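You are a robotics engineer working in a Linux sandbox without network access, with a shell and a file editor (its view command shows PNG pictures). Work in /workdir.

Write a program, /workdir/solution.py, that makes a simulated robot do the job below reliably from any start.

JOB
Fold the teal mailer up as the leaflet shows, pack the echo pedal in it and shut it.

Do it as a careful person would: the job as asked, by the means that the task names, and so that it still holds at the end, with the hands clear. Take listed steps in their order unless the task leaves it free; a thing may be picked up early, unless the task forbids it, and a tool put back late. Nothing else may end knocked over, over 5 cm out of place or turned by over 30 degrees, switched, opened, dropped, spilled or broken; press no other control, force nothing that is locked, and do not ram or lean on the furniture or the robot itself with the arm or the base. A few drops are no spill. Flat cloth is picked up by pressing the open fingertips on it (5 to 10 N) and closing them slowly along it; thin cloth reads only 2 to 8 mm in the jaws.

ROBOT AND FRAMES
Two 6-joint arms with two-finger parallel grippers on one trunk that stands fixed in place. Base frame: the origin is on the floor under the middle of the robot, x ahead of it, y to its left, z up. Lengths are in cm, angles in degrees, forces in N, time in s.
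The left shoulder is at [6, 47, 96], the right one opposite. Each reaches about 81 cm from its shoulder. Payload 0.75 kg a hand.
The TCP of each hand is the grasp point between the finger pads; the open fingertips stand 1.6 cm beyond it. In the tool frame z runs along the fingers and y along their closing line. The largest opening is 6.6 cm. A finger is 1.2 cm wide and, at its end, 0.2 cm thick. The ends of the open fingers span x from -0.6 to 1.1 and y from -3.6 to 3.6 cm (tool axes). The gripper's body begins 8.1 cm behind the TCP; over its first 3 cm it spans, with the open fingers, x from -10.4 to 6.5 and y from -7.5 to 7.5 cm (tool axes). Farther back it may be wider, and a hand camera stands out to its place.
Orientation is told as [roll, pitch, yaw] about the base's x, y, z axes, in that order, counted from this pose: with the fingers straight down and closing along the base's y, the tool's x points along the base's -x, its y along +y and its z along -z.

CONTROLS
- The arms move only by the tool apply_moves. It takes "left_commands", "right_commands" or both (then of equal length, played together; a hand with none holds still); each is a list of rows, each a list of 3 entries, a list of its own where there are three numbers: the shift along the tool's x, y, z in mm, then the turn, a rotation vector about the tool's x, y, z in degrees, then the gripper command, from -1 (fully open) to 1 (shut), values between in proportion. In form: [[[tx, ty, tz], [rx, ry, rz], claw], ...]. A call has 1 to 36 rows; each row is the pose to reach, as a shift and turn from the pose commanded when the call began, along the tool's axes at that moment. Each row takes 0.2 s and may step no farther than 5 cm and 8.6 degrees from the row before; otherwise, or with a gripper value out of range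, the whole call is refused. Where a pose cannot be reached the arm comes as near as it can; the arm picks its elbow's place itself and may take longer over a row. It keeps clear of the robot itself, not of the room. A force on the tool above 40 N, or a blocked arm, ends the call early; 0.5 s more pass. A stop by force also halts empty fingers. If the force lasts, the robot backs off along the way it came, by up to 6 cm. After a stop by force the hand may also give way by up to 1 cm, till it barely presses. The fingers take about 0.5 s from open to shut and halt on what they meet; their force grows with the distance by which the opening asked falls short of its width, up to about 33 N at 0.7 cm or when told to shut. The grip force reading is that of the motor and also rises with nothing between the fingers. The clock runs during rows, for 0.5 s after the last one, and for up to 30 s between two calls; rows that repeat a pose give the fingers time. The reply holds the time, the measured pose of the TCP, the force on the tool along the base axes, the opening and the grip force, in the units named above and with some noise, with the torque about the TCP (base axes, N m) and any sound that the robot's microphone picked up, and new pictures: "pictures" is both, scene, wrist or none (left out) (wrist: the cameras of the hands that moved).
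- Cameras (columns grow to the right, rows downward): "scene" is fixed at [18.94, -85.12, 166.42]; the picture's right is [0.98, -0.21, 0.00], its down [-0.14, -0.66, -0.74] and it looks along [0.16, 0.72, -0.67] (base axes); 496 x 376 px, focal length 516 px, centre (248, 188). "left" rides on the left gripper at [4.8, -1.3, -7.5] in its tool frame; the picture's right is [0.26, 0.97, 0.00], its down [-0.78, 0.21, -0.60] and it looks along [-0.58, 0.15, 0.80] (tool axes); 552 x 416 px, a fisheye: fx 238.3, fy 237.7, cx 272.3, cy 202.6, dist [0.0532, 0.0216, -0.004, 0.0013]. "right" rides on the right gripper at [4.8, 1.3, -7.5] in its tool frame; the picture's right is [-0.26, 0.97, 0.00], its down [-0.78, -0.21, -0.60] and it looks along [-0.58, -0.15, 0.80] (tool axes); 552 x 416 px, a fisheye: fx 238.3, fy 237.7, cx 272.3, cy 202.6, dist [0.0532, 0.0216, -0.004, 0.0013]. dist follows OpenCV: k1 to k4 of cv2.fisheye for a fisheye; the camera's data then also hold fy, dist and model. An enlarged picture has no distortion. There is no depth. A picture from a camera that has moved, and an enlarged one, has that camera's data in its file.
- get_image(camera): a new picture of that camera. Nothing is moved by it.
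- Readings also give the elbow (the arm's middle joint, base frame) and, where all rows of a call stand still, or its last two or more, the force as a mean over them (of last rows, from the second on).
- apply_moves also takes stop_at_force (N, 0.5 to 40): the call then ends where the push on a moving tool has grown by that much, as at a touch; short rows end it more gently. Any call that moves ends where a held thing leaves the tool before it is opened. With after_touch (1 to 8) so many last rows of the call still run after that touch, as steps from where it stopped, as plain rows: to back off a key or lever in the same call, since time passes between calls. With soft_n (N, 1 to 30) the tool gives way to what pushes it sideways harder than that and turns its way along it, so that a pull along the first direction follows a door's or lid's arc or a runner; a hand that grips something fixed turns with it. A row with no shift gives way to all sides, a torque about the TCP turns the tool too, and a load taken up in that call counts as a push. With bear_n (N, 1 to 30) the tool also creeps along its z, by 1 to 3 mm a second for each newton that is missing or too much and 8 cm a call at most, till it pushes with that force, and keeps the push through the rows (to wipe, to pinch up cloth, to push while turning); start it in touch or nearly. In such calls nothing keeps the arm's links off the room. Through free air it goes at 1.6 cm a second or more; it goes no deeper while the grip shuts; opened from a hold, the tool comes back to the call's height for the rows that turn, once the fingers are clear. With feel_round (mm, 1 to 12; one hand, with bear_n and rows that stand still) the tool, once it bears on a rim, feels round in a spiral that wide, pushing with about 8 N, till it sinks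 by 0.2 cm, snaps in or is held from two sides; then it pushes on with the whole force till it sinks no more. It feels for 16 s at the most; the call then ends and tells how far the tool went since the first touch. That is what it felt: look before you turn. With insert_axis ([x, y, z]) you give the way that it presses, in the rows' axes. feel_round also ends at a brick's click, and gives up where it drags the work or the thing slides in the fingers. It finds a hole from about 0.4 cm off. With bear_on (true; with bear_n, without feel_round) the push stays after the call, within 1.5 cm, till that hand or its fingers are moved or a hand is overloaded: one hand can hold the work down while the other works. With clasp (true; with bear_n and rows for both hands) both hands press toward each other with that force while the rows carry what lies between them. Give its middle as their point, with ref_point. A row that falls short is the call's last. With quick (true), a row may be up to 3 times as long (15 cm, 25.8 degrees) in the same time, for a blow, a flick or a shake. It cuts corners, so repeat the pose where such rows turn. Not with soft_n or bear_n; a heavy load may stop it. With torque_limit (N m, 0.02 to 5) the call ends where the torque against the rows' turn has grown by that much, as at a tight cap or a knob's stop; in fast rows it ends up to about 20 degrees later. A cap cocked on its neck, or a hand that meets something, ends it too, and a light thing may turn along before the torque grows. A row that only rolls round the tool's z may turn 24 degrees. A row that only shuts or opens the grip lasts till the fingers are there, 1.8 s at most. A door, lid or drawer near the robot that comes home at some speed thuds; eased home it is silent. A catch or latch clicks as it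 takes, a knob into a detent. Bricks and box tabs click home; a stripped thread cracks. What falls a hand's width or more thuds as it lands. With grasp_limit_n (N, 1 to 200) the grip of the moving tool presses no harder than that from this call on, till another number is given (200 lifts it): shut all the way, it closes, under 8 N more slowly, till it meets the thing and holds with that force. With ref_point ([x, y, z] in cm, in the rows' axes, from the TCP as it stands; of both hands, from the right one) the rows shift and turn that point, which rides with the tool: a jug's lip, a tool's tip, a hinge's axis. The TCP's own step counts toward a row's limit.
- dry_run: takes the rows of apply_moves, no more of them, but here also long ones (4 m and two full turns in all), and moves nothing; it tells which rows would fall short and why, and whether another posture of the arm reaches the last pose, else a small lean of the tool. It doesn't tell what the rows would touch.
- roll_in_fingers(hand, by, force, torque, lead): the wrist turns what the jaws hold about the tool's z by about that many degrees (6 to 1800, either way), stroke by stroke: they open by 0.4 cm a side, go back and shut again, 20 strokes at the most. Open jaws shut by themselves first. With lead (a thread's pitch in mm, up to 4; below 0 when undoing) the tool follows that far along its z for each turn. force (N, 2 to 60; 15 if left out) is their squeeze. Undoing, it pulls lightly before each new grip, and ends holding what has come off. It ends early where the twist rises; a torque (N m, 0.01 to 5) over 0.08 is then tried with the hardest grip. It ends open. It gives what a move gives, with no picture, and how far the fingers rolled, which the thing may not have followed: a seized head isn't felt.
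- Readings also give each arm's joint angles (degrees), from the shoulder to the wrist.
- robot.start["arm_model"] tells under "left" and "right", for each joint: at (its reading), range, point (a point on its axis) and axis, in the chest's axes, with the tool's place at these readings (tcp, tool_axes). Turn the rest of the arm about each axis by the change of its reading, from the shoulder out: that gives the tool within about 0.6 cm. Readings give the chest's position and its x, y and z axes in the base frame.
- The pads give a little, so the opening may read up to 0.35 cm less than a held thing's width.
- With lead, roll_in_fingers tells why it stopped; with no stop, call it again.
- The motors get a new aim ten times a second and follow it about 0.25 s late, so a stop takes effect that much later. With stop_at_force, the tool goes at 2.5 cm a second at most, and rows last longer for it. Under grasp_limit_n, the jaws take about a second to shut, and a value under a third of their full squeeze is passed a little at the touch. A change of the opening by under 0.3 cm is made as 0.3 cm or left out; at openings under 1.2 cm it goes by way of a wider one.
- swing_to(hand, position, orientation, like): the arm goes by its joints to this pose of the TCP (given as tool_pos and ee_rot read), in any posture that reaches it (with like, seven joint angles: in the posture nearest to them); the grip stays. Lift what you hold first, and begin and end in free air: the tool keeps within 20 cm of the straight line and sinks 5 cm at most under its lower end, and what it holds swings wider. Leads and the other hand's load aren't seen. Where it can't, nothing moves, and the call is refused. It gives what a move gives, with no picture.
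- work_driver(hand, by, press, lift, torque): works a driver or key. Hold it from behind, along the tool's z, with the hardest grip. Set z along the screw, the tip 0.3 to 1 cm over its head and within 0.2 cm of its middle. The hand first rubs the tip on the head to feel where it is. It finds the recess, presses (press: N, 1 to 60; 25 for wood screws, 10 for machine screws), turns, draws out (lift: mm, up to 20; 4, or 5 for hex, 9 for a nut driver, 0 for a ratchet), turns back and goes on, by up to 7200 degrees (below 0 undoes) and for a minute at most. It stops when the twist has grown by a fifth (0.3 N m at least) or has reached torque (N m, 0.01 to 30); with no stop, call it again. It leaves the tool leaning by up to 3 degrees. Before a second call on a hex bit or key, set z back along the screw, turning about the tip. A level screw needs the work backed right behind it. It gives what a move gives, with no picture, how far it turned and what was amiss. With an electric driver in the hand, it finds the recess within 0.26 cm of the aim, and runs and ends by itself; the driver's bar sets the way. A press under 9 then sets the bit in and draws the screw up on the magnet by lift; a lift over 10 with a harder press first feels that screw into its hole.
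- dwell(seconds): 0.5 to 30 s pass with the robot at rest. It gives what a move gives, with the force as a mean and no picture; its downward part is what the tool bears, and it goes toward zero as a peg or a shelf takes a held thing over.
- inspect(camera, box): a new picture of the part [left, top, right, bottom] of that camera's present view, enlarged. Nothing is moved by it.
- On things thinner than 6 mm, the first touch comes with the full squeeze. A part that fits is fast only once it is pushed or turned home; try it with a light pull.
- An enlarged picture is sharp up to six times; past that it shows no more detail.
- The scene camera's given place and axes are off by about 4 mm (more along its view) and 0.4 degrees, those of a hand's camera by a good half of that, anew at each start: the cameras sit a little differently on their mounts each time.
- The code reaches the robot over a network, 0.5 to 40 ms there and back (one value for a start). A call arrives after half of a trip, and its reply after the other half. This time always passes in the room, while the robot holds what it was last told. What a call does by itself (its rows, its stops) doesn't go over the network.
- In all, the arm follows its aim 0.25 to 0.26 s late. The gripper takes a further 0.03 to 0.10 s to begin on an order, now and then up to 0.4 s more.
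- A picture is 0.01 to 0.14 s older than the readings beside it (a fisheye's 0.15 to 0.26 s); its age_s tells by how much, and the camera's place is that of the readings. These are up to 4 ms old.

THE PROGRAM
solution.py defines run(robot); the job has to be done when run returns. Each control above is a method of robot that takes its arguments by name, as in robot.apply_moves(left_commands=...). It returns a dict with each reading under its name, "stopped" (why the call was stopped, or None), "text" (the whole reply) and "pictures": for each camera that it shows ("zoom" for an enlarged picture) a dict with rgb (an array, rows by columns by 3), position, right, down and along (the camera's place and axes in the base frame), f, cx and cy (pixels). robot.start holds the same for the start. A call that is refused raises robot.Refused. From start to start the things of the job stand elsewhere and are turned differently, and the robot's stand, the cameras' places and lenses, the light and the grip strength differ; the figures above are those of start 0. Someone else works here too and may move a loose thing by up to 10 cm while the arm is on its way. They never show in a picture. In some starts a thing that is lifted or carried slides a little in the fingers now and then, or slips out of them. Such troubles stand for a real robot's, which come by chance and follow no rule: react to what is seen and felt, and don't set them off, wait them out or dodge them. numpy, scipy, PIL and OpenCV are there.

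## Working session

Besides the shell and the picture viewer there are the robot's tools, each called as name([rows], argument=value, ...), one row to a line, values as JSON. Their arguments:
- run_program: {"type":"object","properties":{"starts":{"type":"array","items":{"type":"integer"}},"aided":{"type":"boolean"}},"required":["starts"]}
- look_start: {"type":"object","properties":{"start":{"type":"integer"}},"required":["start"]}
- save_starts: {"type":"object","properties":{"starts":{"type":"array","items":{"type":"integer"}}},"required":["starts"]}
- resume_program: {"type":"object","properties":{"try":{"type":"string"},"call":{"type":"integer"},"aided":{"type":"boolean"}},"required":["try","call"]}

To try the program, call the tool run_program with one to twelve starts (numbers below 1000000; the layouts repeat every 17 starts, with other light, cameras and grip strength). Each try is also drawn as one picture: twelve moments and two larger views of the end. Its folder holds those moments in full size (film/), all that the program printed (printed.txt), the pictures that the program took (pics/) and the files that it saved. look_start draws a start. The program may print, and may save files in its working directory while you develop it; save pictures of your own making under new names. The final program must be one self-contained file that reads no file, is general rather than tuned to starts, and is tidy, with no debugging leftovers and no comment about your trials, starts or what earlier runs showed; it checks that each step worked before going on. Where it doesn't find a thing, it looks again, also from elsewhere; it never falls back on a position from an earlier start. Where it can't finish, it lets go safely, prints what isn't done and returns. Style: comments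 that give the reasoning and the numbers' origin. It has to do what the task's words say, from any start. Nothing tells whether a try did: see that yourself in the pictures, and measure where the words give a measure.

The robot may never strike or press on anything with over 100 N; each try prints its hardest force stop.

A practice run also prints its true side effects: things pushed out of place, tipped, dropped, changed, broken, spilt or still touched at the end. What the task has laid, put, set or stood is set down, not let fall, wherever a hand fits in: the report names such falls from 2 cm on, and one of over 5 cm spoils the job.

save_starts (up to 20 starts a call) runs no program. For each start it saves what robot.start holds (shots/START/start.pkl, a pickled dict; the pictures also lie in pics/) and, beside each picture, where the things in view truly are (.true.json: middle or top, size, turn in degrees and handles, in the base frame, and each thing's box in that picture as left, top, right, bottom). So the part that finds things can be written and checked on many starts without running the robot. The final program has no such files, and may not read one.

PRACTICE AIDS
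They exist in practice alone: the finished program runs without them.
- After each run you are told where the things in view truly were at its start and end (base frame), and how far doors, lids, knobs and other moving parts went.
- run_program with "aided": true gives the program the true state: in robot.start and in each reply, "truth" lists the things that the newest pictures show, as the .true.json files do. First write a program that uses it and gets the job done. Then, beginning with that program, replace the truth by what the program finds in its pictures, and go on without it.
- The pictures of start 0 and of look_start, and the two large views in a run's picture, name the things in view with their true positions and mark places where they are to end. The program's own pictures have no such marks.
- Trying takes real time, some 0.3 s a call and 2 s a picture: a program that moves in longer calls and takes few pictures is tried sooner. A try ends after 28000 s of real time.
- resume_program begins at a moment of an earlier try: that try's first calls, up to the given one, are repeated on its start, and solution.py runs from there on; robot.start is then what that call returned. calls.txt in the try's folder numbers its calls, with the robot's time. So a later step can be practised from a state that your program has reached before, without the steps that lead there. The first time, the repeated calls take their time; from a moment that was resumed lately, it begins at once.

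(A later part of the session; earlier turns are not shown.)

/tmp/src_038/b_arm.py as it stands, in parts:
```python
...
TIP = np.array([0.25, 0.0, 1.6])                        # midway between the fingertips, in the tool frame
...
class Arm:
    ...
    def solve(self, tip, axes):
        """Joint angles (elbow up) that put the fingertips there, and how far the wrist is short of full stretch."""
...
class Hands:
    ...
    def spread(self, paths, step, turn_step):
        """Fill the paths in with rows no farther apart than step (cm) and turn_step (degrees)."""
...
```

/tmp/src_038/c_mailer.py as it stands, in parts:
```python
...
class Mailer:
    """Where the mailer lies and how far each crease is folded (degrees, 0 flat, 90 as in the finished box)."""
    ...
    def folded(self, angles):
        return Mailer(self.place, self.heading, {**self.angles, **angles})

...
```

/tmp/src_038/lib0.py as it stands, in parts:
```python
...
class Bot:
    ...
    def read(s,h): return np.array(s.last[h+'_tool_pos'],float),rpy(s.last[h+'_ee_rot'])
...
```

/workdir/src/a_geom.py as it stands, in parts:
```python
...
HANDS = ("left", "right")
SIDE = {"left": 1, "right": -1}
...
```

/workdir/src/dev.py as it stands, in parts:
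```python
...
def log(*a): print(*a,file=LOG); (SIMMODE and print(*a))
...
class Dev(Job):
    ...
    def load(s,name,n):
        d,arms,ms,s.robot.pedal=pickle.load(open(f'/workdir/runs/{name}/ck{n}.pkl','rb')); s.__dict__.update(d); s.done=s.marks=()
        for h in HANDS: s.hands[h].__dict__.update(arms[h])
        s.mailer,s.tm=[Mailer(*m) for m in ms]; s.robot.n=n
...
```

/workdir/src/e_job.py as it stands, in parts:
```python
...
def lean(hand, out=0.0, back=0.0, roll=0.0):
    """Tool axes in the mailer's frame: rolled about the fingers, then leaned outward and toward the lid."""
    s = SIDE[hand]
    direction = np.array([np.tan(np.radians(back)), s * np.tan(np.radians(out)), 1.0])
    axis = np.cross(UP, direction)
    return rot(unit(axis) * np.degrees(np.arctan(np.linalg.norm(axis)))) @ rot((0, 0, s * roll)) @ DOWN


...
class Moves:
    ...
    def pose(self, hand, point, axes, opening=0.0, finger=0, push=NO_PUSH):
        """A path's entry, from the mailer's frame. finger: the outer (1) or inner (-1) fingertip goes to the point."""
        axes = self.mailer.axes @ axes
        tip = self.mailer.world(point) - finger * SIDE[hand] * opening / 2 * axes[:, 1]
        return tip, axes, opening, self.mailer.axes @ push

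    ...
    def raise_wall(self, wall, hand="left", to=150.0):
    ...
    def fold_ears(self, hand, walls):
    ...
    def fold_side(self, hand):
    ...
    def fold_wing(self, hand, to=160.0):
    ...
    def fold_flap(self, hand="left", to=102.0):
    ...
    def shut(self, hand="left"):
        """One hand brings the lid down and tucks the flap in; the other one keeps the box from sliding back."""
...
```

```bash
cd /workdir && for s in 0 3 5 8 11 14; do echo "--- $s"; grep -E "pedal|MOVED|STOP|>>|^cal|interrupted|grasp|width|shift" runs/039_start$s/notes.txt | cut -c1-170; done
```

```text
--- 0
cal 3890 3932 [0.16 0.03 0.  ] -0.1796202447978832
  >> 31 left hand out of reach, approached as far as the arm can: row 26 (row 26: joint 6 at its end (1 is at the shoulder); short by 0.7 cm and 1.0 degrees)
  STOP 59 stopped in row 4 (left hand): the force on the tool passed its limit at 46 N (the readings are from after the 
interrupted stopped in row 4 (left hand): the force on the tool passed its limit at 46 N (the readings are from after the stop); the commanded pose is now the measured on
== pack the pedal t462
grasp 0.94 (15, 0, -90)
width 4.35
  pedal 222 [58.0, -22.4, 78.0] 115.0 1
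  pedal 223 [34.5, -19.3, 78.3] 180.0 4
  pedal 225 [36.1, 2.3, 82.1] 180.0 4
  pedal 226 [36.0, 2.3, 76.8] 179.0 4
  pedal 261 [37.5, 2.7, 76.4] 179.0 0
  pedal 270 [34.4, 1.9, 76.4] -180.0 0
  pedal 277 [33.7, 1.9, 76.4] 178.0 0
shift -0.06301843315706268
  pedal 285 [32.9, 1.7, 76.4] 177.0 0
--- 3
cal 4114 4174 [0.13 0.29 0.  ] 0.5764990302687458
== pack the pedal t441
grasp 0.94 (15, 0, -90)
width 4.35
  pedal 209 [59.5, -21.6, 77.9] -81.0 0
  pedal 210 [34.1, -19.0, 78.2] 0.0 3
  pedal 212 [36.2, 2.8, 82.3] 0.0 3
  pedal 213 [36.2, 2.8, 77.1] 0.0 3
  pedal 214 [36.2, 2.9, 76.6] 0.0 3
  pedal 248 [36.9, 2.6, 76.4] 1.0 0
  pedal 257 [34.4, 2.2, 76.4] 1.0 0
  pedal 264 [33.7, 2.2, 76.4] -2.0 0
shift -0.1062468522951141
  STOP 270 stopped in row 8 (left hand): the held thing left the tool; the commanded pose is now the measured one
  pedal 273 [33.1, 2.2, 76.4] -3.0 0
--- 5
cal 4040 4106 [-0.21  0.12 -0.  ] 0.07696755361146757
== pack the pedal t489
grasp 0.94 (15, 0, -90)
width 4.33
  pedal 231 [57.2, -24.1, 77.8] -72.0 1
  pedal 232 [34.5, -19.2, 78.2] -2.0 4
  pedal 234 [37.0, 2.7, 81.6] -2.0 4
  pedal 235 [36.9, 2.8, 76.7] -2.0 4
  pedal 270 [38.4, 2.8, 76.4] -1.0 0
  pedal 279 [35.0, 2.0, 76.5] -1.0 0
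  pedal 286 [34.4, 2.0, 76.4] -3.0 0
shift -0.19622735041028516
  pedal 294 [34.1, 2.0, 76.4] -3.0 0
--- 8
cal 1838 1928 [-0.51 -0.18 -0.  ] -0.29199344143948025
  pedal 115 [54.3, -20.5, 76.1] 165.0 0
  pedal 116 [53.6, -20.3, 76.1] 164.0 0
== pack the pedal t438
grasp 0.94 (15, 0, -90)
width 4.34
  pedal 209 [53.6, -20.4, 77.8] 164.0 1
  pedal 210 [35.2, -19.7, 78.0] 179.0 4
  pedal 212 [36.8, 2.4, 81.7] 180.0 3
  pedal 213 [36.9, 2.4, 76.6] 179.0 3
  pedal 248 [38.2, 2.4, 76.4] 180.0 0
  pedal 257 [35.1, 1.9, 76.5] -179.0 0
  pedal 264 [34.5, 1.9, 76.4] 179.0 0
shift -0.17745551462792708
  pedal 272 [33.8, 2.0, 76.4] 176.0 0
--- 11
cal 3474 3521 [ 0.41 -0.   -0.  ] -0.023451935084310094
== pack the pedal t437
grasp 0.94 (15, 0, -90)
width 4.35
  pedal 209 [54.2, -24.2, 77.9] -101.0 0
  pedal 210 [34.3, -19.1, 78.1] -2.0 4
  pedal 212 [36.6, 2.7, 82.4] -2.0 4
  pedal 213 [36.6, 2.7, 77.0] -2.0 4
  pedal 248 [38.1, 2.8, 76.4] -2.0 0
  pedal 257 [34.7, 1.8, 76.5] -2.0 0
shift -0.1435245477420546
  pedal 272 [33.4, 1.7, 76.4] -5.0 0
--- 14
cal 3676 3741 [ 0.28 -0.1  -0.  ] 0.4362726914581678
== pack the pedal t436
grasp 0.94 (15, 0, -90)
width 4.37
  pedal 209 [55.5, -24.9, 78.1] -17.0 1
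  pedal 210 [34.4, -18.7, 78.1] -2.0 4
  pedal 212 [36.8, 3.1, 82.0] -2.0 4
  pedal 213 [36.8, 2.9, 77.0] -2.0 3
  pedal 234 [35.9, 2.3, 76.5] -1.0 0
  pedal 254 [37.5, 2.4, 76.5] 0.0 0
  pedal 263 [34.6, 2.1, 76.5] -1.0 0
  pedal 270 [34.0, 2.1, 76.4] -3.0 0
shift -0.15657824075074966
  pedal 278 [33.3, 2.1, 76.4] -4.0 0
```

```bash
cd /workdir && python3 - <<'E'
import pickle,numpy as np
np.set_printoptions(precision=1,suppress=True,linewidth=200)
L=pickle.load(open('runs/039_start16/log.pkl','rb'))
for i,(n,a,r) in enumerate(L):
    if i in list(range(1,18))+list(range(40,56)): print(i,n,r.get('left_tool_pos'),r.get('left_joint angles'))
L=pickle.load(open('runs/039_start7/log.pkl','rb'))
for i,(n,a,r) in enumerate(L):
    if 104<i<118:
        p=[t for t in r.get('truth') or [] if t['name']=='echo pedal']
        print(i,n,r.get('right_tool_pos'),r.get('right_wrist_force'),p and (p[0]['centre'],p[0]['yaw']))
print(L[0][2]['arm_model']['left'])
E
```

```text
1 swing_to [30.22, 21.72, 99.22] [46.1, 0.1, 0.0, 103.0, 0.1, 77.6, 26.2]
2 swing_to [30.19, 21.77, 99.16] [46.1, 0.1, 0.0, 103.1, 0.1, 77.5, 26.2]
3 apply_moves [30.12, 17.99, 97.56] [50.3, 5.4, 0.0, 99.7, 0.0, 74.9, 30.4]
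4 apply_moves [33.95, 16.9, 89.29] [40.5, 6.7, 0.0, 119.8, 25.3, 34.0, 51.8]
5 apply_moves [32.52, 14.75, 89.28] [36.1, 15.6, 0.0, 109.2, 39.3, 55.7, -36.7]
6 apply_moves [38.31, 15.66, 89.46] [42.7, 30.5, 0.0, 78.6, 3.1, 81.7, -47.9]
7 apply_moves [29.37, 15.69, 87.48] [65.5, 12.7, 0.0, 115.1, -32.4, 50.5, 26.1]
8 apply_moves [35.91, 19.01, 89.16] [29.3, 7.0, 0.0, 126.6, 62.2, 33.5, -30.9]
9 apply_moves [34.47, 18.19, 93.49] [42.1, 17.4, 0.0, 91.4, 6.7, 78.9, 60.4]
10 apply_moves [51.21, 9.11, 83.24] [30.3, 70.6, 0.0, 19.2, 30.0, 96.3, 13.5]
11 apply_moves [51.46, 8.97, 83.35] [30.3, 70.7, 0.0, 18.7, 30.0, 95.9, 13.5]
12 apply_moves [50.99, 9.16, 77.97] [30.2, 70.3, 0.0, 29.9, 30.3, 86.5, 8.6]
13 apply_moves [50.84, 9.27, 76.56] [30.2, 70.2, 0.0, 32.9, 30.3, 83.6, 6.8]
14 apply_moves [39.72, 14.76, 76.07] [31.1, 40.4, 0.0, 96.1, 42.5, 49.1, -1.4]
15 apply_moves [40.93, 17.45, 82.33] [27.4, 31.9, 0.0, 97.0, 37.8, 56.5, 2.3]
16 apply_moves [31.27, 26.25, 92.12] [19.0, -3.8, 0.0, 130.7, 45.2, 53.5, -31.1]
17 apply_moves [26.47, 15.81, 94.77] [44.7, -5.2, 0.0, 124.4, 34.2, 43.5, 11.0]
40 apply_moves [45.36, 17.06, 79.09] [20.6, 66.0, 0.0, 50.0, 46.3, 101.1, 169.6]
41 apply_moves [43.87, 14.91, 78.28] [23.2, 66.0, 0.0, 52.0, 47.6, 98.4, 169.8]
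42 get_image None None
43 apply_moves [43.87, 14.92, 78.28] [23.2, 66.0, 0.0, 52.0, 47.6, 98.4, 169.8]
44 apply_moves [43.88, 14.93, 78.28] [23.2, 66.0, 0.0, 52.1, 47.6, 98.4, 169.8]
45 apply_moves [48.3, 18.83, 82.05] [18.0, 70.0, 0.0, 36.0, 47.2, 110.2, 175.2]
46 apply_moves [47.96, 19.07, 81.37] [17.8, 69.6, 0.0, 38.4, 46.8, 109.2, 175.0]
47 apply_moves [47.9, 21.17, 78.59] [15.1, 70.0, 0.0, 44.3, 46.8, 105.8, 171.7]
48 apply_moves [32.5, 18.23, 84.68] [23.3, 32.3, 0.0, 106.5, 55.2, 75.9, 174.5]
49 apply_moves [32.51, 18.26, 84.69] [23.3, 32.3, 0.0, 106.5, 55.1, 76.0, 174.5]
50 apply_moves [31.63, 15.67, 84.6] [27.0, 32.2, 0.0, 106.6, 58.2, 73.0, 175.4]
51 apply_moves [30.76, 13.87, 84.35] [29.8, 32.2, 0.0, 107.4, 61.1, 70.2, 175.2]
52 apply_moves [32.7, 14.04, 81.37] [28.3, 38.9, 0.0, 101.7, 59.6, 71.3, 175.2]
53 apply_moves [34.17, 17.68, 82.24] [23.0, 39.1, 0.0, 100.3, 55.1, 77.5, 175.3]
54 apply_moves [47.07, 19.03, 83.42] [17.7, 62.4, 0.0, 49.0, 47.2, 105.2, 175.3]
55 apply_moves [46.51, 22.54, 78.64] [12.9, 64.8, 0.0, 57.2, 48.9, 101.3, 170.9]
105 apply_moves [41.51, -5.26, 75.73] [0.3, 0.6, 12.0] ([52.3, -21.7, 76.1], -93.0)
106 apply_moves [41.51, -5.27, 75.73] [0.0, 1.0, 11.6] ([52.3, -21.7, 76.1], -93.0)
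107 apply_moves [41.31, -9.22, 83.34] [1.1, 1.9, -1.1] ([52.3, -21.7, 76.1], -93.0)
108 apply_moves [36.64, -4.98, 94.03] [3.6, 3.4, 0.4] ([52.3, -21.7, 76.1], -93.0)
109 apply_moves [41.04, -16.46, 90.64] [-2.7, -0.5, -1.8] ([52.3, -21.7, 76.1], -93.0)
110 apply_moves [41.07, -16.49, 90.67] [1.4, 0.8, -1.0] ([52.3, -21.7, 76.1], -93.0)
111 apply_moves [41.08, -16.49, 90.67] [1.1, 0.4, -1.5] ([52.3, -21.7, 76.1], -93.0)
112 apply_moves [41.09, -16.5, 90.71] [2.4, 0.9, -1.5] ([52.3, -21.7, 76.1], -93.0)
113 apply_moves [41.1, -16.49, 90.73] [1.8, 0.6, -1.8] ([52.3, -21.7, 76.1], -93.0)
114 apply_moves [49.76, -12.02, 80.09] [-0.7, -0.9, -0.2] ([52.3, -21.7, 76.1], -93.0)
115 apply_moves [51.84, -6.07, 79.59] [-1.5, -6.3, 21.3] ([54.3, -16.9, 76.1], -96.0)
116 apply_moves [45.37, 1.17, 77.64] [1.4, 1.0, -1.7] ([47.8, -13.3, 76.5], -66.0)
117 dwell [45.33, 1.17, 77.64] [1.5, 1.2, -2.4] ([47.8, -13.3, 76.5], -66.0)
{'at': [53.62, 25.73, 0.01, 57.42, -0.01, 97.59, 53.54], 'range': [[-175.0, 175.0], [-104.0, 70.0], [0.0, 0.0], [2.0, 178.0], [-175.0, 175.0], [-105.0, 126.0], [-175.0, 175.0]], 'point': [[6.0, 47.0, -4.81], [6.0, 47.0, 0.0], [6.0, 47.0, 0.0], [16.91, 32.2, 24.44], [28.68, 16.21, 26.83], [34.57, 8.22, 28.02], [34.49, 8.32, 17.55]], 'axis': [[0.0, 0.0, -1.0], [0.8051, 0.5931, 0.0], [0.0, 0.0, 0.0], [0.8051, 0.5931, 0.0], [-0.5889, 0.7994, -0.1193], [0.8051, 0.5931, 0.0001], [0.0075, -0.0104, 0.9999]], 'slides': [False, False, False, False, False, False, False], 'tcp': [34.43, 8.42, 8.05], 'tool_axes': [[-1.0, 0.0005, 0.0067], [0.0006, 0.9999, 0.0103], [-0.0067, 0.0104, -0.9999]]}
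```

```bash
cd /workdir && sed -n 1,32p runs/039_start0/notes.txt | cut -c1-200; echo; for s in 3 5 8 11 14; do grep -E "look" runs/039_start$s/notes.txt | sed -n '1,4p' | cut -c1-120; echo; done; sed -n '/pack the pedal/,$p' runs/039_start14/notes.txt | grep -v " pedal [0-9]" | sed 's/l.O90.*r.be90?//' | cut -c1-200
```

```text
  cal [32.79 9.03 h14.2] 
  cal [32.79 9.03 h14.2] 
cal 3890 3932 [0.16 0.03 0.  ] -0.1796202447978832
== move the mailer to raise the back wall t24
17 look [32.70 1.51 h1.0] 
== raise the back wall t41
table left 0.2071657491110983
    28 up [32.8 1.3 h1] l.be41 l[0.6 0.9 0.3]F[-3 13 10] w6.60
  >> 31 left hand out of reach, approached as far as the arm can: row 26 (row 26: joint 6 at its end (1 is at the shoulder); short by 0.7 cm and 1.0 degrees)
    34 clamped w0.20
    39 folded [32.0 1.6 h-0] TILT2 back145 l.O2 l.fe2 l.be-22 r.be-20 w0.22
43 look [32.12 1.84 h-1.9] front1 back84 l.O1 l.W1 l.fe1 l.be2 r.be-7
== move the mailer to raise the front wall t103
51 look [41.59 4.59 h-13.2] front1 back79 l.W1 l.fe1 l.be2 r.be-7
== raise the front wall t119
  STOP 59 stopped in row 4 (left hand): the force on the tool passed its limit at 46 N (the readings are from after the 
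interrupted stopped in row 4 (left hand): the force on the tool passed its limit at 46 N (the readings are from after the stop); the commanded pose is now the measured one
64 look [41.48 4.22 h-12.8] back78 l.W1 l.fe1 l.be2 r.be-7
== raise the front wall t139
table left 0.203193966781555
    75 up l.fe42 l[0.4 1.1 0.4]F[-8 13 10] w6.60
    81 clamped [41.6 3.9 h-14] l.fe45 w0.18
    86 folded [41.9 3.9 h-11] TILT2 front144 l.fe-23 r.fe-18 l[ 0.3 -0.1 0.6]F[-3 -1 4] w0.20
90 look [41.70 3.78 h-11.7] front85 back78 l.O1 l.W1 l.be2 r.fe-6 r.be-7
== move the mailer to fold the left ears t198
98 look [42.11 8.69 h-1.0] front84 back75 l.W1 l.be2? r.W1 r.fe-6 r.be-7
== fold the left ears t212
    108 left back ear back73 l.be148 w0.00
    116 left front ear front78 l.fe151 l.be85 w0.00
121 look [42.20 8.74 h-1.1] front76 back73 l.W1 l.fe87 l.be85 r.W1 r.fe-6 r.be-7
== fold the right ears t270
    131 right back ear r.be151 w0.00

17 look [32.92 0.88 h-3.0] 
43 look [32.14 1.28 h-5.9] front1 back83 l.O1 l.fe1 l.be3 r.fe1 r.be-4
51 look [41.60 4.35 h-13.8] front1 back78 l.fe1 l.be3 r.fe1 r.be-4
77 look [41.68 3.81 h-12.7] front85 back76 l.O1 l.W1 l.be3 r.fe-7 r.be-4

17 look [33.22 1.68 h-4.2] 
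39 look [33.21 1.51 h-3.8] l.be4
65 look [31.99 2.27 h-10.7] front1 back84 l.O1 l.W1 l.fe1 l.be4 r.be-7
73 look [40.70 4.64 h-15.4] front1 back77 l.W1 l.fe1 l.be4 r.be-7

17 look [32.62 0.61 h3.1] 
43 look [31.37 1.21 h-3.4] front1 back83 l.O1 l.fe1 l.be3 r.be-5
51 look [41.64 4.97 h-12.6] front1 back77 l.fe1 l.be3 r.be-5
77 look [41.86 4.80 h-11.4] front85 back76 lid1 l.O1 l.W1 l.be3 r.fe-6 r.be-5

17 look [31.49 0.63 h3.6] 
43 look [30.46 1.22 h-2.4] front1 back83 l.O1 l.fe1 l.be3 r.be-6
51 look [40.74 4.76 h-13.1] front1 back75 l.fe1 l.be3 r.be-6
77 look [41.42 4.74 h-9.6] front85 back75 l.O1 l.fe3 l.be3 r.fe-6 r.be-6?

17 look [32.12 0.87 h-3.3] 
43 look [30.98 1.71 h-10.2] front1 back82 l.O1 l.W1 l.fe1 l.be4 r.be-2
51 look [41.15 4.94 h-13.3] front1 back76 l.W1 l.fe1 l.be3 r.be-2
77 look [41.94 4.98 h-10.0] front84 back76 l.O1 l.W1 l.fe3 l.be3 r.fe-3 r.be-2?

== pack the pedal t436
grasp 0.94 (15, 0, -90)
width 4.37
    211 carried w4.37
    215 down w4.37
217 look [37.43 3.08 h-1.5] front89 back85 
== fold the left wing t465
    226 left wing [37.7 2.9 h-1] flap2 l.wg153 w0.00
230 look [37.80 3.00 h-1.2] front89 back85 flap1 
== move the mailer to fold the right wing t495
236 look [36.45 2.31 h-0.2] front90 back85 flap1 
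== fold the right wing t510
    245 right wing lid-2 flap3 r.wg153 w0.00
249 look [36.49 2.45 h-0.5] front90 back85 lid-1 flap1  r.wg89
== fold the tuck flap t540
    256 flap [38.2 2.4 h1] lid4 flap95 w0.20
259 look [38.13 2.44 h0.3] front90 back85 lid2 flap54  r.wg89
== move the mailer to shut the lid t565
265 look [35.42 2.14 h-0.4] front90 back85 lid1 flap54  r.wg88
== shut the lid t580
shift -0.15657824075074966
    273 lid [34.9 2.1 h-2] back91 lid46 flap78 w5.38
    275 tuck [35.3 2.2 h-1] lid44 flap122 w4.06
    277 in lid68 w3.92
    282 shut [34.2 2.0 h-3] lid91 flap89 w5.89
284 look [34.19 2.04 h-3.4] front89 back91 lid91 flap89  r.wg89
```

```bash
cd /workdir && grep -n -i -E "geom|mesh" sim.py | cut -c1-260 | head -30
```

```text
12:        s.S=S; s.par=P={**PAR,**par}; meshes=[]
13:        def mesh(n,v): meshes.append(f'<mesh name="{n}" vertex="{f(np.array(v)/100)}"/>'); return n
19:            g=f'<geom name="{k}" type="mesh" mesh="{mesh(k,[[*q,z] for q in o for z in (0.01,S.CARD-0.01)])}" mass="{area*P["dens"]/1000}" friction="{P["mu_card"]}" rgba=".1 .6 .7 1" contype="1" conaffinity="7"/>'
29:            b=np.array([x,y,z])/100; return f'<geom name="{n}" type="box" pos="{f(b.mean(1))}" size="{f(np.ptp(b,axis=1)/2)}" rgba="{c} 1"'
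38:                tool+=f'<body gravcomp="1"><inertial pos="0 0 0" mass=".05" diaginertia="1e-5 1e-5 1e-5"/><joint name="{n}" type="slide" axis="0 {sg} 0" range="0 .033" damping="60" armature=".3"/><geom name="{n}" type="mesh" mesh="{mesh(n,v)}" rgba="{".5 .5
41:                kp=np.degrees(S.STIFFNESS[j]); g={3:f'<geom name="{h[0]}.forearm" type="capsule" fromto="0 0 0 .29 0 0" size=".028" rgba=".3 .3 .3 1"{A}'}.get(j,'')
48:        <default><geom solref=".004 1" solimp=".97 .995 .0005"/></default><asset>{"".join(meshes)}</asset><worldbody>
49:        <geom name="table" type="plane" pos="0 0 .74" size="2 2 .1" rgba=".8 .7 .55 1"{E}{box("platform",(-10,18),(-60,60),(79,82.8),".2 .2 .25")}{E}{box("leaflet",(66,67),(-15,30),(74,90),".9 .9 .9")}{E}
50:        {mail}<body name="pedal" pos="{pedal[0]/100} {pedal[1]/100} .7602" euler="0 0 {pedal[2]}"><freejoint/><geom name="pedal" type="box" size=".047 .022 .017" mass=".09" rgba=".9 .8 .1 1" contype="9" conaffinity="15" friction=".5"/></body>
77:            n=[s.m.geom(g).name for g in c.geom]
132:            N=[m.geom(g).name for g in range(m.ngeom)]
134:        a,b=s.pairs.T; close=(np.linalg.norm(d.geom_xpos[a]-d.geom_xpos[b],axis=1)<m.geom_rbound[a]+m.geom_rbound[b]+.012)|(m.geom_rbound[b]==0)
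136:            x=100*mujoco.mj_geomDistance(m,d,a,b,.012,None); k=s.N[a]+'~'+s.N[b]
142:        for g in range(s.m.ngeom):
143:            G=s.m.geom(g); t=G.type[0]
145:            if t==7: i=G.dataid[0]; v=s.m.mesh_vert[s.m.mesh_vertadr[i]:][:s.m.mesh_vertnum[i]]
147:            v=(d.geom_xpos[g]+v@d.geom_xmat[g].reshape(3,3).T-eye)@np.c_[x,y,z]
149:            H=ConvexHull(v); px=v[:,:2]/v[:,2:]*F+(w/2,h/2); X,Y=np.meshgrid((np.arange(w)-w/2)/F,(np.arange(h)-h/2)/F)
```

```bash
cd /workdir && sed -n 28,45p sim.py | cut -c1-520; python3 - <<'E'
import pickle,numpy as np
L=pickle.load(open('runs/039_start0/log.pkl','rb'))
for i,(n,a,r) in enumerate(L):
    if 55<i<61: print(i,n,r.get('left_tool_pos'),r.get('left_wrist_force'),r.get('left_joint angles'), len(a.get('left_commands',[])))
print(L[31][2]['text'][:600])
E
sed -n 1,22p runs/039_start5/notes.txt | cut -c1-150
```

```text
        def box(n,x,y,z,c='.3 .3 .3'): 
            b=np.array([x,y,z])/100; return f'<geom name="{n}" type="box" pos="{f(b.mean(1))}" size="{f(np.ptp(b,axis=1)/2)}" rgba="{c} 1"'
        arms='';acts=''
        for h,sd in S.SIDE.items():
            A=f' mass="0" contype="{2 if sd>0 else 4}" conaffinity="{13 if sd>0 else 11}" friction="{P["mu_finger"]}"/>'
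            ax=[(0,0,-sd),(0,1,0),(0,1,0),(-sd,0,0),(0,1,0),(-sd,0,0)]; pos=[(.06,sd*.47,.96),(0,0,0),(.06,0,.3),(0,0,0),(.3,0,0),(0,0,0)]
            tool=box(h[0]+'.rail',(-2,2),(-7.5,7.5),(-11,-8.1))+A+box(h[0]+'.body',(-2.5,2.5),(-3.5,3.5),(-21,-11))+A+box(h[0]+'.cam',(2,6.5),(-2.5,2.5),(-10,-6.5),'.8 .3 .3')+A+box(h[0]+'.dummy',(-10.4,-2),(-2.3,2.3),(-16,-11))+A
            for sg in (1,-1):
                v=[(x,sg*y,z) for z,xs,ys in ((1.6,(-.28,.78),(0,.15)),(-3.5,(-1.4,1.9),(.49,2.42)),(-8.1,(-1.6,2),(.9,3.2))) for x in xs for y in ys]
                n=f'{h[0]}.f{"+" if sg>0 else "-"}'
                tool+=f'<body gravcomp="1"><inertial pos="0 0 0" mass=".05" diaginertia="1e-5 1e-5 1e-5"/><joint name="{n}" type="slide" axis="0 {sg} 0" range="0 .033" damping="60" armature=".3"/><geom name="{n}" type="mesh" mesh="{mesh(n,v)}" rgba="{".5 .5 .5" if sg>0 else ".35 .35 .45"} 1"{A}</body>'
            b=f'<body name="{h}" pos=".1996 0 0" quat="{f(Ro.from_matrix(S.FLANGE).as_quat(scalar_first=True))}">{tool}</body>'
            for j in range(5,-1,-1):
                kp=np.degrees(S.STIFFNESS[j]); g={3:f'<geom name="{h[0]}.forearm" type="capsule" fromto="0 0 0 .29 0 0" size=".028" rgba=".3 .3 .3 1"{A}'}.get(j,'')
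                b=f'<body pos="{f(pos[j])}" gravcomp="1"><inertial pos="0 0 0" mass=".3" diaginertia="1e-3 1e-3 1e-3"/><joint name="{h}{j}" axis="{f(ax[j])}" damping="{kp*.12}" armature="{kp*.001}" frictionloss="{S.STIFFNESS[j]*(S.FRICTION[j]+6.5*S.FRICTION_PER_LOAD[j])}" solreffriction=".005 1" solimpfriction=".9999 .9999 .001"/>{g}{b}</body>'
            arms+=b; acts+=''.join(f'<position joint="{h}{j}" kp="{np.degrees(S.STIFFNESS[j])}"/>' for j in range(6))+f'<position joint="{h[0]}.f+" kp="18000" forcerange="-66 66"/>'
        E=' contype="8" conaffinity="7" priority="1" friction="%g"/>'%P['mu_table']; mail=panel('base')
        eq=''.join(f'<joint joint1="{h[0]}.f+" joint2="{h[0]}.f-" solref=".003 1" solimp=".99 .999 .001"/>' for h in S.HANDS)
56 apply_moves [47.34, 29.04, 90.38] [-1.4, 0.0, -0.2] [8.7, 25.6, 0.0, 91.8, 37.3, 71.7, -34.8] 0
57 apply_moves [36.64, 20.62, 81.16] [3.5, -1.4, -1.7] [27.4, 23.6, 0.0, 114.7, 42.2, 43.9, -13.0] 10
58 apply_moves [36.34, 20.56, 77.39] [-2.3, 2.0, 0.5] [27.6, 29.1, 0.0, 115.4, 47.4, 39.7, -19.4] 4
59 apply_moves [36.57, 20.45, 77.15] [0.3, 0.1, 4.2] [27.3, 29.8, 0.0, 115.0, 48.6, 39.6, -19.9] 5
60 apply_moves [36.55, 20.46, 77.17] [-1.8, 0.0, -0.3] [27.3, 29.8, 0.0, 115.0, 48.5, 39.7, -19.9] 3
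t: 67.7
left_tool_pos: [43.4, 17.13, 82.16]
left_ee_rot: [50.0, -29.0, 155.2]
left_wrist_force: [4.7, -2.4, -0.6]
left_torque: [0.0, 0.03, -0.08]
left_gripper_width: 6.6
left_gripper_force: 0.0
left_joint angles: [20.6, 52.8, 0.0, 69.5, 47.8, 90.5, 175.1]
left_elbow: [31.7, 37.31, 109.41]
left hand out of reach, approached as far as the arm can: row 26 (row 26: joint 6 at its end (1 is at the shoulder); short by 0.7 cm and 1.0 degrees)
right_tool_pos: [41.08, -2.67, 75.66]
right_ee_rot: [17.5, 5.7, 2.9]
right_wrist_force: [2.7, 2.6, 13.8]
right_torque: [-0.07, 0.09, 0.01]
right_gripper_width: 
  cal [34.35 7.00 h-26.5] 
  cal [34.35 7.00 h-26.5] 
cal 4040 4106 [-0.21  0.12 -0.  ] 0.07696755361146757
== move the mailer to raise the back wall t23
17 look [33.22 1.68 h-4.2] 
== raise the back wall t40
table left 0.120502039631873
    28 up l.be5 w6.60
    34 clamped w0.00
39 look [33.21 1.51 h-3.8] l.be4
== raise the back wall t88
table left 0.12310733581806232
    50 up l.be47 w6.53
    56 clamped w0.19
    61 folded [32.7 1.6 h-6] TILT2 back144 l.O2 l.fe2 l.be-24 r.be-19 w0.20
65 look [31.99 2.27 h-10.7] front1 back84 l.O1 l.W1 l.fe1 l.be4 r.be-7
== move the mailer to raise the front wall t151
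73 look [40.70 4.64 h-15.4] front1 back77 l.W1 l.fe1 l.be4 r.be-7
== raise the front wall t166
table left 0.1264209808491188
    84 up l.fe49 w6.60
    90 clamped l.fe46 w0.19
```

```bash
cd /workdir && cat > dry.py <<'E'
import glob,pickle,sys,numpy as np
exec(''.join(open(f).read() for f in sorted(glob.glob('/workdir/src/[a-z]_*.py'))))
np.set_printoptions(precision=1,suppress=True,linewidth=200)
START=pickle.load(open('/workdir/shots/7/start.pkl','rb'))
class R:
    start=START
def boxpts(x,y,z): return np.array(list(itertools.product(np.linspace(*x,3),np.linspace(*y,5),np.linspace(*z,2))))
BODY=np.vstack([boxpts((-2,2),(-7.5,7.5),(-11,-8.1)),boxpts((-2.5,2.5),(-3.5,3.5),(-21,-11)),boxpts((2,6.5),(-2.5,2.5),(-10,-6.5)),boxpts((-10.4,-2),(-2.3,2.3),(-16,-11))])
def pts(tip,axes,op):
    f=np.array([(x,sg*(y+op/2),z) for sg in(1,-1) for z,xs,ys in ((1.6,(-.28,.78),(0,.15)),(-3.5,(-1.4,1.9),(.49,2.42)),(-8.1,(-1.6,2),(.9,3.2))) for x in xs for y in ys])
    return tip+(np.vstack([BODY,f])-TIP)@axes.T
class DH(Hands):
    def play(s,paths,speed=12.,turn_speed=35.,**k):
        rows=s.spread(paths,2.,8.)
        for h in paths:
            s.rec+=[(h,s.tag,*r[:3]) for r in rows[h][1:]]; s[h].goal,s[h].push=rows[h][-1][:3],rows[h][-1][3]; s.set(h)
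    def set(s,h):
        a=s[h]; tip,axes,op=a.goal; a.tcp,a.axes,a.width=tip-axes@TIP,axes,max(op,.2); a.joints=a.solve(tip,axes)[0]; a.force=np.array([0,0,20.])
    def swing(s,h,tip,axes): s[h].goal=tip,axes,6.6; s[h].sure=True; s.set(h)
class Dry(Job):
    def __init__(s,m):
        s.hands=DH(R); s.hands.rec=[]; s.hands.tag=''; s.mailer=m; s.pedal=None
        for h in HANDS: s.hands.swing(h,*s.look_pose(h)[:2]) if hasattr(s,'look_pose') else s.hands.swing(h,*s.pose(h,(-5,SIDE[h]*13,19),lean(h,33,-3,-10))[:2])
    def note(s,t,*a): s.hands.tag=t
    def log(s,*a): pass
    def confirm(s,*a,**k): pass
    def wait(s,t): pass
S0={};S1={'back':78};S2={'back':75,'front':84};S3={**S2,**{f'{h} {w} ear':88 for h in HANDS for w in('front','back')}}
S4={**S3,'back':85,'front':90,**{f'{h} {p}':90 for h in HANDS for p in('outer','top','inner')}};S5={**S4,'left wing':89,'right wing':89};S6={**S5,'flap':54}
STEPS={'back':(S0,lambda J:J.raise_wall('back')),'front':(S1,lambda J:J.raise_wall('front')),
 'learB':(S2,lambda J:J.fold_ears('left',['back'])),'learF':(S2,lambda J:J.fold_ears('left',['front'])),'rearB':(S2,lambda J:J.fold_ears('right',['back'])),'rearF':(S2,lambda J:J.fold_ears('right',['front'])),
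 'lside':(S3,lambda J:J.fold_side('left')),'rside':({**S3,'back':84},lambda J:J.fold_side('right')),'lwing':(S4,lambda J:J.fold_wing('left')),'rwing':(S4,lambda J:J.fold_wing('right')),'flap':(S5,lambda J:J.fold_flap()),'shut':(S6,lambda J:J.shut())}
def rehearse(step,x,y,h):
    ang,act=STEPS[step]; J=Dry(Mailer([x,y,74],h).folded(ang)); act(J); return J
def margins(J):
    out={}
    def m(k,v,tag): out[k]=min(out.get(k,(1e9,)),(round(float(v),1),tag))
    P=[]
    for h,tag,tip,axes,op in J.hands.rec:
        q,sl=J.hands[h].solve(tip,axes); t=h[0]+':'+tag
        m('q2',70-q[1],t);m('q4',175-abs(q[3]),t);m('q5',q[4],t);m('q5hi',126-q[4],t);m('q6',175-abs(q[5]),t);m('slack',sl,t)
        p=pts(tip,axes,op); P.append(p); m('plat',np.maximum(p[:,0]-18,p[:,2]-82.8).min(),t); m('leaf',61-p[p[:,2]<96,0].max(initial=0),t)
    return out,np.vstack(P)
def zone(P,z=79.3):
    L=P[P[:,2]<z]; return {x:round(float(L[L[:,0]>x,1].min(initial=99)),1) for x in(30,40,43,46,49,52,55)}
if __name__=='__main__':
    spot=dict(back=(32.5,1,0),front=(42,5,-14),learB=(42,9,0),learF=(42,9,0),rearB=(42,9,0),rearF=(42,9,0),shut=(35,2,0))
    for s in STEPS:
        o,P=margins(rehearse(s,*spot.get(s,(36,2,0)))); print(s,' '.join(f'{k}={v[0]}({v[1]})' for k,v in o.items() if v[0]<dict(q2=10,q4=30,q5=30,q5hi=10,q6=20,slack=3,plat=4,leaf=4)[k]),list(zone(P).values()))
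E
python3 dry.py
```

```text
back q4=27.3(l:clamped) q6=2.3(l:up) leaf=2.8(l:up) [-7.5, -7.5, -7.5, 13.6, 13.6, 15.6, 99.0]
front q4=18.3(l:up) leaf=2.1(l:folded) [-1.8, 17.3, 20.4, 20.4, 24.1, 26.3, 99.0]
learB leaf=-0.0(l:) [-15.3, -15.3, -15.3, 15.1, 22.1, 26.7, 99.0]
learF q5=15.3(l:) [-15.3, -15.3, -15.3, 99.0, 99.0, 99.0, 99.0]
rearB q5=24.8(r:) leaf=-0.0(r:) [-22.2, -22.2, -22.2, -22.2, -22.2, -22.2, 99.0]
rearF  [-5.2, -1.8, 25.5, 99.0, 99.0, 99.0, 99.0]
lside q5=27.1(r:) leaf=-0.6(l:raised) [-3.8, 99.0, 99.0, 99.0, 99.0, 99.0, 99.0]
rside q5=24.8(l:) [-34.0, 99.0, 99.0, 99.0, 99.0, 99.0, 99.0]
lwing q5=27.4(l:) [99.0, 99.0, 99.0, 99.0, 99.0, 99.0, 99.0]
rwing q5=23.2(r:) [99.0, 99.0, 99.0, 99.0, 99.0, 99.0, 99.0]
flap q5=26.4(l:) plat=1.7(l:) [99.0, 99.0, 99.0, 99.0, 99.0, 99.0, 99.0]
shut slack=1.6(l:shut) leaf=1.0(r:) [-19.7, -19.7, -19.7, -19.7, -19.4, 99.0, 99.0]
```

```bash
cd /workdir && cat > t5.py <<'E'
from dry import *
def row(s,*p):
    o,P=margins(rehearse(s,*p)); return o,P
def f(o): return '/'.join(f"{o[k][0]:.0f}" for k in('q2','q4','q5','q6','plat'))
print('q2/q4/q5/q6/plat')
for s,xs,ys,hs in (('back',(29,31,33),(1,4,7),(-6,0,6,12)),('front',(38,40,42),(2,5,8),(-20,-14,-8,0))):
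  for x in xs:
    for y in ys: print(s,x,y,'  '.join(f"h{h}:{f(row(s,x,y,h)[0])}" for h in hs))
E
python3 t5.py
```

```text
q2/q4/q5/q6/plat
back 29 1 h-6:11/34/31/4/6  h0:16/20/29/6/4  h6:20/6/24/9/3  h12:17/-3/19/12/1
back 29 4 h-6:13/38/30/8/6  h0:18/24/29/10/4  h6:16/10/24/12/3  h12:12/-4/19/14/1
back 29 7 h-6:15/42/31/11/6  h0:15/29/30/13/4  h6:11/16/25/15/3  h12:6/2/21/17/1
back 31 1 h-6:7/38/32/1/8  h0:13/24/31/4/5  h6:18/10/26/7/4  h12:14/-4/20/9/3
back 31 4 h-6:10/42/32/5/8  h0:15/28/31/8/5  h6:13/14/26/10/4  h12:9/1/21/12/3
back 31 7 h-6:12/46/32/9/8  h0:12/33/32/11/5  h6:7/20/27/13/4  h12:1/6/22/15/3
back 33 1 h-6:2/43/34/-2/10  h0:10/28/34/2/7  h6:15/14/28/4/5  h12:11/-0/22/7/4
back 33 4 h-6:6/46/34/3/10  h0:12/33/34/5/7  h6:10/19/28/8/5  h12:4/5/23/10/4
back 33 7 h-6:8/50/34/7/10  h0:8/37/34/9/7  h6:2/24/29/11/5  h12:-5/10/24/13/4
front 38 2 h-20:18/20/27/55/4  h-14:22/5/31/55/2  h-8:26/-5/28/53/0  h0:29/-2/21/48/-2
front 38 5 h-20:20/25/25/56/4  h-14:23/10/32/54/2  h-8:26/-5/28/54/0  h0:26/-2/22/51/-2
front 38 8 h-20:21/31/23/55/4  h-14:21/16/30/52/2  h-8:22/0/29/52/0  h0:22/-3/23/53/-2
front 40 2 h-20:15/25/29/53/6  h-14:20/9/33/54/4  h-8:23/-5/30/54/2  h0:28/-1/23/49/-1
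front 40 5 h-20:17/30/27/56/6  h-14:21/14/33/55/4  h-8:24/-1/30/54/2  h0:24/-4/24/51/-1
front 40 8 h-20:18/35/25/58/6  h-14:20/20/32/54/4  h-8:20/4/31/53/2  h0:20/-4/25/53/-1
front 42 2 h-20:12/29/30/50/8  h-14:17/14/34/52/6  h-8:21/-2/32/54/3  h0:26/-5/25/49/-1
front 42 5 h-20:14/34/28/54/8  h-14:18/18/35/55/6  h-8:22/3/32/55/3  h0:22/-3/26/52/-1
front 42 8 h-20:15/39/27/57/8  h-14:18/24/34/56/6  h-8:18/8/33/54/3  h0:17/-4/26/53/-1
```

```bash
cd /workdir && cat > t5.py <<'E'
from dry import *
def row(s,*p):
    o,P=margins(rehearse(s,*p)); return o,P
def f(o): return '/'.join(f"{o[k][0]:.0f}" for k in('q2','q5','slack','plat'))
print('q2/q5/slack/plat')
for x in (34,36,39,42):
  for y in (3,6,9,12):
    for h in (0,-10):
      r={s:row(s,x,y,h) for s in('learB','learF','rearB','rearF')}
      L=r['rearB'][1]; L=L[L[:,2]<79.3]
      print(x,y,h,'  '.join(f"{s}:{f(r[s][0])}" for s in r),'lowmax x %.0f'%L[L[:,1]<-9,0].max(initial=0),'miny %.0f'%L[:,1].min())
E
python3 t5.py; python3 - <<'E'
import json,glob
for s in range(17):
    T={}
    for f in glob.glob(f'/workdir/shots/{s}/pics/*.true.json'):
        d=json.load(open(f)); d=d if isinstance(d,list) else d.get('things',d)
        for t in d: T[t['name']]=t
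    p=T.get('echo pedal'); print(s,p and (p['centre'][:2],p['yaw']),end='; ')
E
```

```text
q2/q5/slack/plat
34 3 0 learB:28/25/21/8  learF:37/13/22/1  rearB:26/26/19/8  rearF:37/19/17/1 lowmax x 45 miny -28
34 3 -10 learB:23/16/15/6  learF:40/15/22/2  rearB:31/31/22/7  rearF:37/21/17/1 lowmax x 41 miny -30
34 6 0 learB:29/25/20/8  learF:35/10/20/1  rearB:25/27/17/8  rearF:34/22/15/1 lowmax x 45 miny -25
34 6 -10 learB:24/16/16/6  learF:37/13/22/2  rearB:30/30/22/7  rearF:33/25/14/1 lowmax x 41 miny -27
34 9 0 learB:30/26/18/8  learF:32/8/18/1  rearB:23/27/16/8  rearF:29/26/12/1 lowmax x 45 miny -22
34 9 -10 learB:24/16/17/6  learF:35/12/20/2  rearB:28/26/20/7  rearF:29/28/12/1 lowmax x 41 miny -24
34 12 0 learB:29/27/15/8  learF:29/7/15/1  rearB:21/23/14/8  rearF:25/29/9/1 lowmax x 45 miny -19
34 12 -10 learB:25/18/18/6  learF:32/12/18/2  rearB:26/22/17/7  rearF:24/29/9/1 lowmax x 40 miny -21
36 3 0 learB:27/27/19/9  learF:35/14/20/1  rearB:24/28/17/9  rearF:36/20/16/1 lowmax x 47 miny -28
36 3 -10 learB:20/18/14/7  learF:38/17/21/3  rearB:29/32/20/9  rearF:35/22/16/1 lowmax x 43 miny -30
36 6 0 learB:27/27/18/9  learF:33/12/18/1  rearB:23/29/16/9  rearF:32/23/14/1 lowmax x 47 miny -25
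36 6 -10 learB:21/18/14/7  learF:36/15/21/3  rearB:28/28/21/9  rearF:32/25/13/1 lowmax x 43 miny -27
36 9 0 learB:28/28/16/9  learF:30/10/16/1  rearB:21/26/14/9  rearF:28/26/11/1 lowmax x 47 miny -22
36 9 -10 learB:22/19/15/7  learF:33/14/19/3  rearB:26/25/19/9  rearF:27/29/11/1 lowmax x 43 miny -24
36 12 0 learB:27/29/14/9  learF:27/9/14/1  rearB:19/22/12/9  rearF:23/30/8/1 lowmax x 47 miny -19
36 12 -10 learB:23/20/16/7  learF:30/14/16/3  rearB:24/21/16/9  rearF:22/31/8/1 lowmax x 42 miny -21
39 3 0 learB:24/30/16/12  learF:33/16/18/3  rearB:21/31/14/12  rearF:34/22/15/3 lowmax x 50 miny -28
39 3 -10 learB:16/21/11/9  learF:36/19/18/6  rearB:27/30/18/11  rearF:32/23/15/1 lowmax x 46 miny -30
39 6 0 learB:24/31/16/12  learF:30/14/16/3  rearB:20/29/13/12  rearF:30/25/12/3 lowmax x 50 miny -25
39 6 -10 learB:18/21/12/9  learF:34/18/19/6  rearB:26/26/18/11  rearF:29/26/12/1 lowmax x 46 miny -27
39 9 0 learB:25/32/14/12  learF:28/12/14/3  rearB:18/25/11/12  rearF:25/28/10/3 lowmax x 50 miny -22
39 9 -10 learB:19/22/12/9  learF:31/18/17/6  rearB:24/22/17/11  rearF:25/30/9/1 lowmax x 46 miny -24
39 12 0 learB:24/33/12/12  learF:24/12/12/3  rearB:15/22/10/12  rearF:20/32/7/3 lowmax x 50 miny -19
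39 12 -10 learB:19/23/12/9  learF:28/18/15/6  rearB:22/18/14/11  rearF:20/34/7/1 lowmax x 45 miny -21
42 3 0 learB:20/34/14/14  learF:30/19/16/6  rearB:18/31/12/14  rearF:31/24/13/6 lowmax x 53 miny -28
42 3 -10 learB:12/24/8/11  learF:33/22/16/8  rearB:24/28/15/12  rearF:29/24/13/3 lowmax x 49 miny -30
42 6 0 learB:21/34/14/14  learF:27/17/14/6  rearB:16/28/10/14  rearF:27/27/10/6 lowmax x 53 miny -25
42 6 -10 learB:13/25/9/11  learF:31/21/16/8  rearB:23/24/16/12  rearF:27/28/10/3 lowmax x 49 miny -27
42 9 0 learB:22/36/12/14  learF:24/15/12/6  rearB:14/25/9/14  rearF:22/30/8/6 lowmax x 53 miny -22
42 9 -10 learB:14/26/9/11  learF:28/21/15/8  rearB:21/20/14/13  rearF:22/32/8/3 lowmax x 49 miny -24
42 12 0 learB:21/37/10/14  learF:21/14/10/6  rearB:11/22/7/14  rearF:17/34/6/6 lowmax x 53 miny -19
42 12 -10 learB:15/27/10/11  learF:25/21/13/8  rearB:19/16/12/13  rearF:17/35/5/3 lowmax x 48 miny -21
0 ([58.2, -22.6], 115.0); 1 ([57.8, -24.1], -3.0); 2 ([53.1, -23.7], -111.0); 3 ([59.6, -21.4], -81.0); 4 ([60.3, -23.7], 88.0); 5 ([57.5, -24.1], -72.0); 6 ([55.9, -22.1], -94.0); 7 ([52.3, -21.7], -93.0); 8 ([52.9, -24.3], 166.0); 9 ([57.5, -24.2], 22.0); 10 ([60.5, -25.0], 32.0); 11 ([54.3, -24.2], -100.0); 12 ([60.2, -23.4], 91.0); 13 ([52.4, -23.7], 79.0); 14 ([55.8, -24.8], -17.0); 15 ([59.2, -23.2], 109.0); 16 ([64.0, -16.9], -179.0); 
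```

```bash
cd /workdir && cat > t5.py <<'E'
from dry import *
spot=dict(back=(31.5,5,0),front=(42,5,-16),learF=(42,7,-4),rearF=(42,7,-4))
for s in STEPS:
    J=rehearse(s,*spot.get(s,(35,2,-2))); o,P=margins(J)
    Q={h:np.array([J.hands[h].solve(t,a)[0] for hh,_,t,a,_ in J.hands.rec if hh==h]) for h in HANDS}
    L=P[P[:,2]<79.3]
    print(s,' '.join(f'{k}={v[0]}({v[1]})' for k,v in o.items() if v[0]<dict(q2=10,q4=30,q5=30,q5hi=10,q6=20,slack=3,plat=4,leaf=3)[k]),'lowx %.0f'%L[L[:,1]<-12,0].max(initial=0),*[f"{h[0]} q4 {Q[h][:,3].min():.0f}..{Q[h][:,3].max():.0f} q6 {Q[h][:,5].min():.0f}..{Q[h][:,5].max():.0f}" for h in HANDS])
E
python3 t5.py
```

```text
back q6=8.2(l:up) lowx 0 l q4 37..144 q6 -69..167 r q4 22..46 q6 -21..36
front q4=23.5(l:up) leaf=1.1(l:folded) lowx 0 l q4 36..152 q6 -116..120 r q4 18..44 q6 -4..60
learB q5=24.5(r:) lowx 36 l q4 38..130 q6 -88..-0 r q4 34..61 q6 -11..15
learF q5=17.9(l:) lowx 43 l q4 12..40 q6 -38..119 r q4 30..44 q6 10..21
rearB q5=28.7(l:) lowx 45 l q4 38..61 q6 -20..2 r q4 33..142 q6 -91..13
rearF q5=27.9(r:) lowx 0 l q4 39..49 q6 -20..-11 r q4 -4..43 q6 -15..155
lside q5=25.0(r:) plat=3.2(r:) leaf=-0.9(l:raised) lowx 0 l q4 -19..100 q6 -71..71 r q4 25..32 q6 -56..12
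rside q5=24.9(l:) plat=3.8(l:) lowx 34 l q4 31..39 q6 -72..-2 r q4 -18..112 q6 -75..76
lwing q5=28.5(l:) lowx 0 l q4 38..126 q6 -80..-0 r q4 33..40 q6 -64..10
rwing q5=22.3(r:) lowx 0 l q4 20..36 q6 -53..-2 r q4 33..141 q6 -87..13
flap q5=25.0(l:) plat=1.7(l:) lowx 0 l q4 -134..36 q6 -53..69 r q4 33..46 q6 -24..13
shut slack=1.6(l:) leaf=1.8(r:) lowx 49 l q4 -30..44 q6 -52..-0 r q4 33..62 q6 -25..13
```

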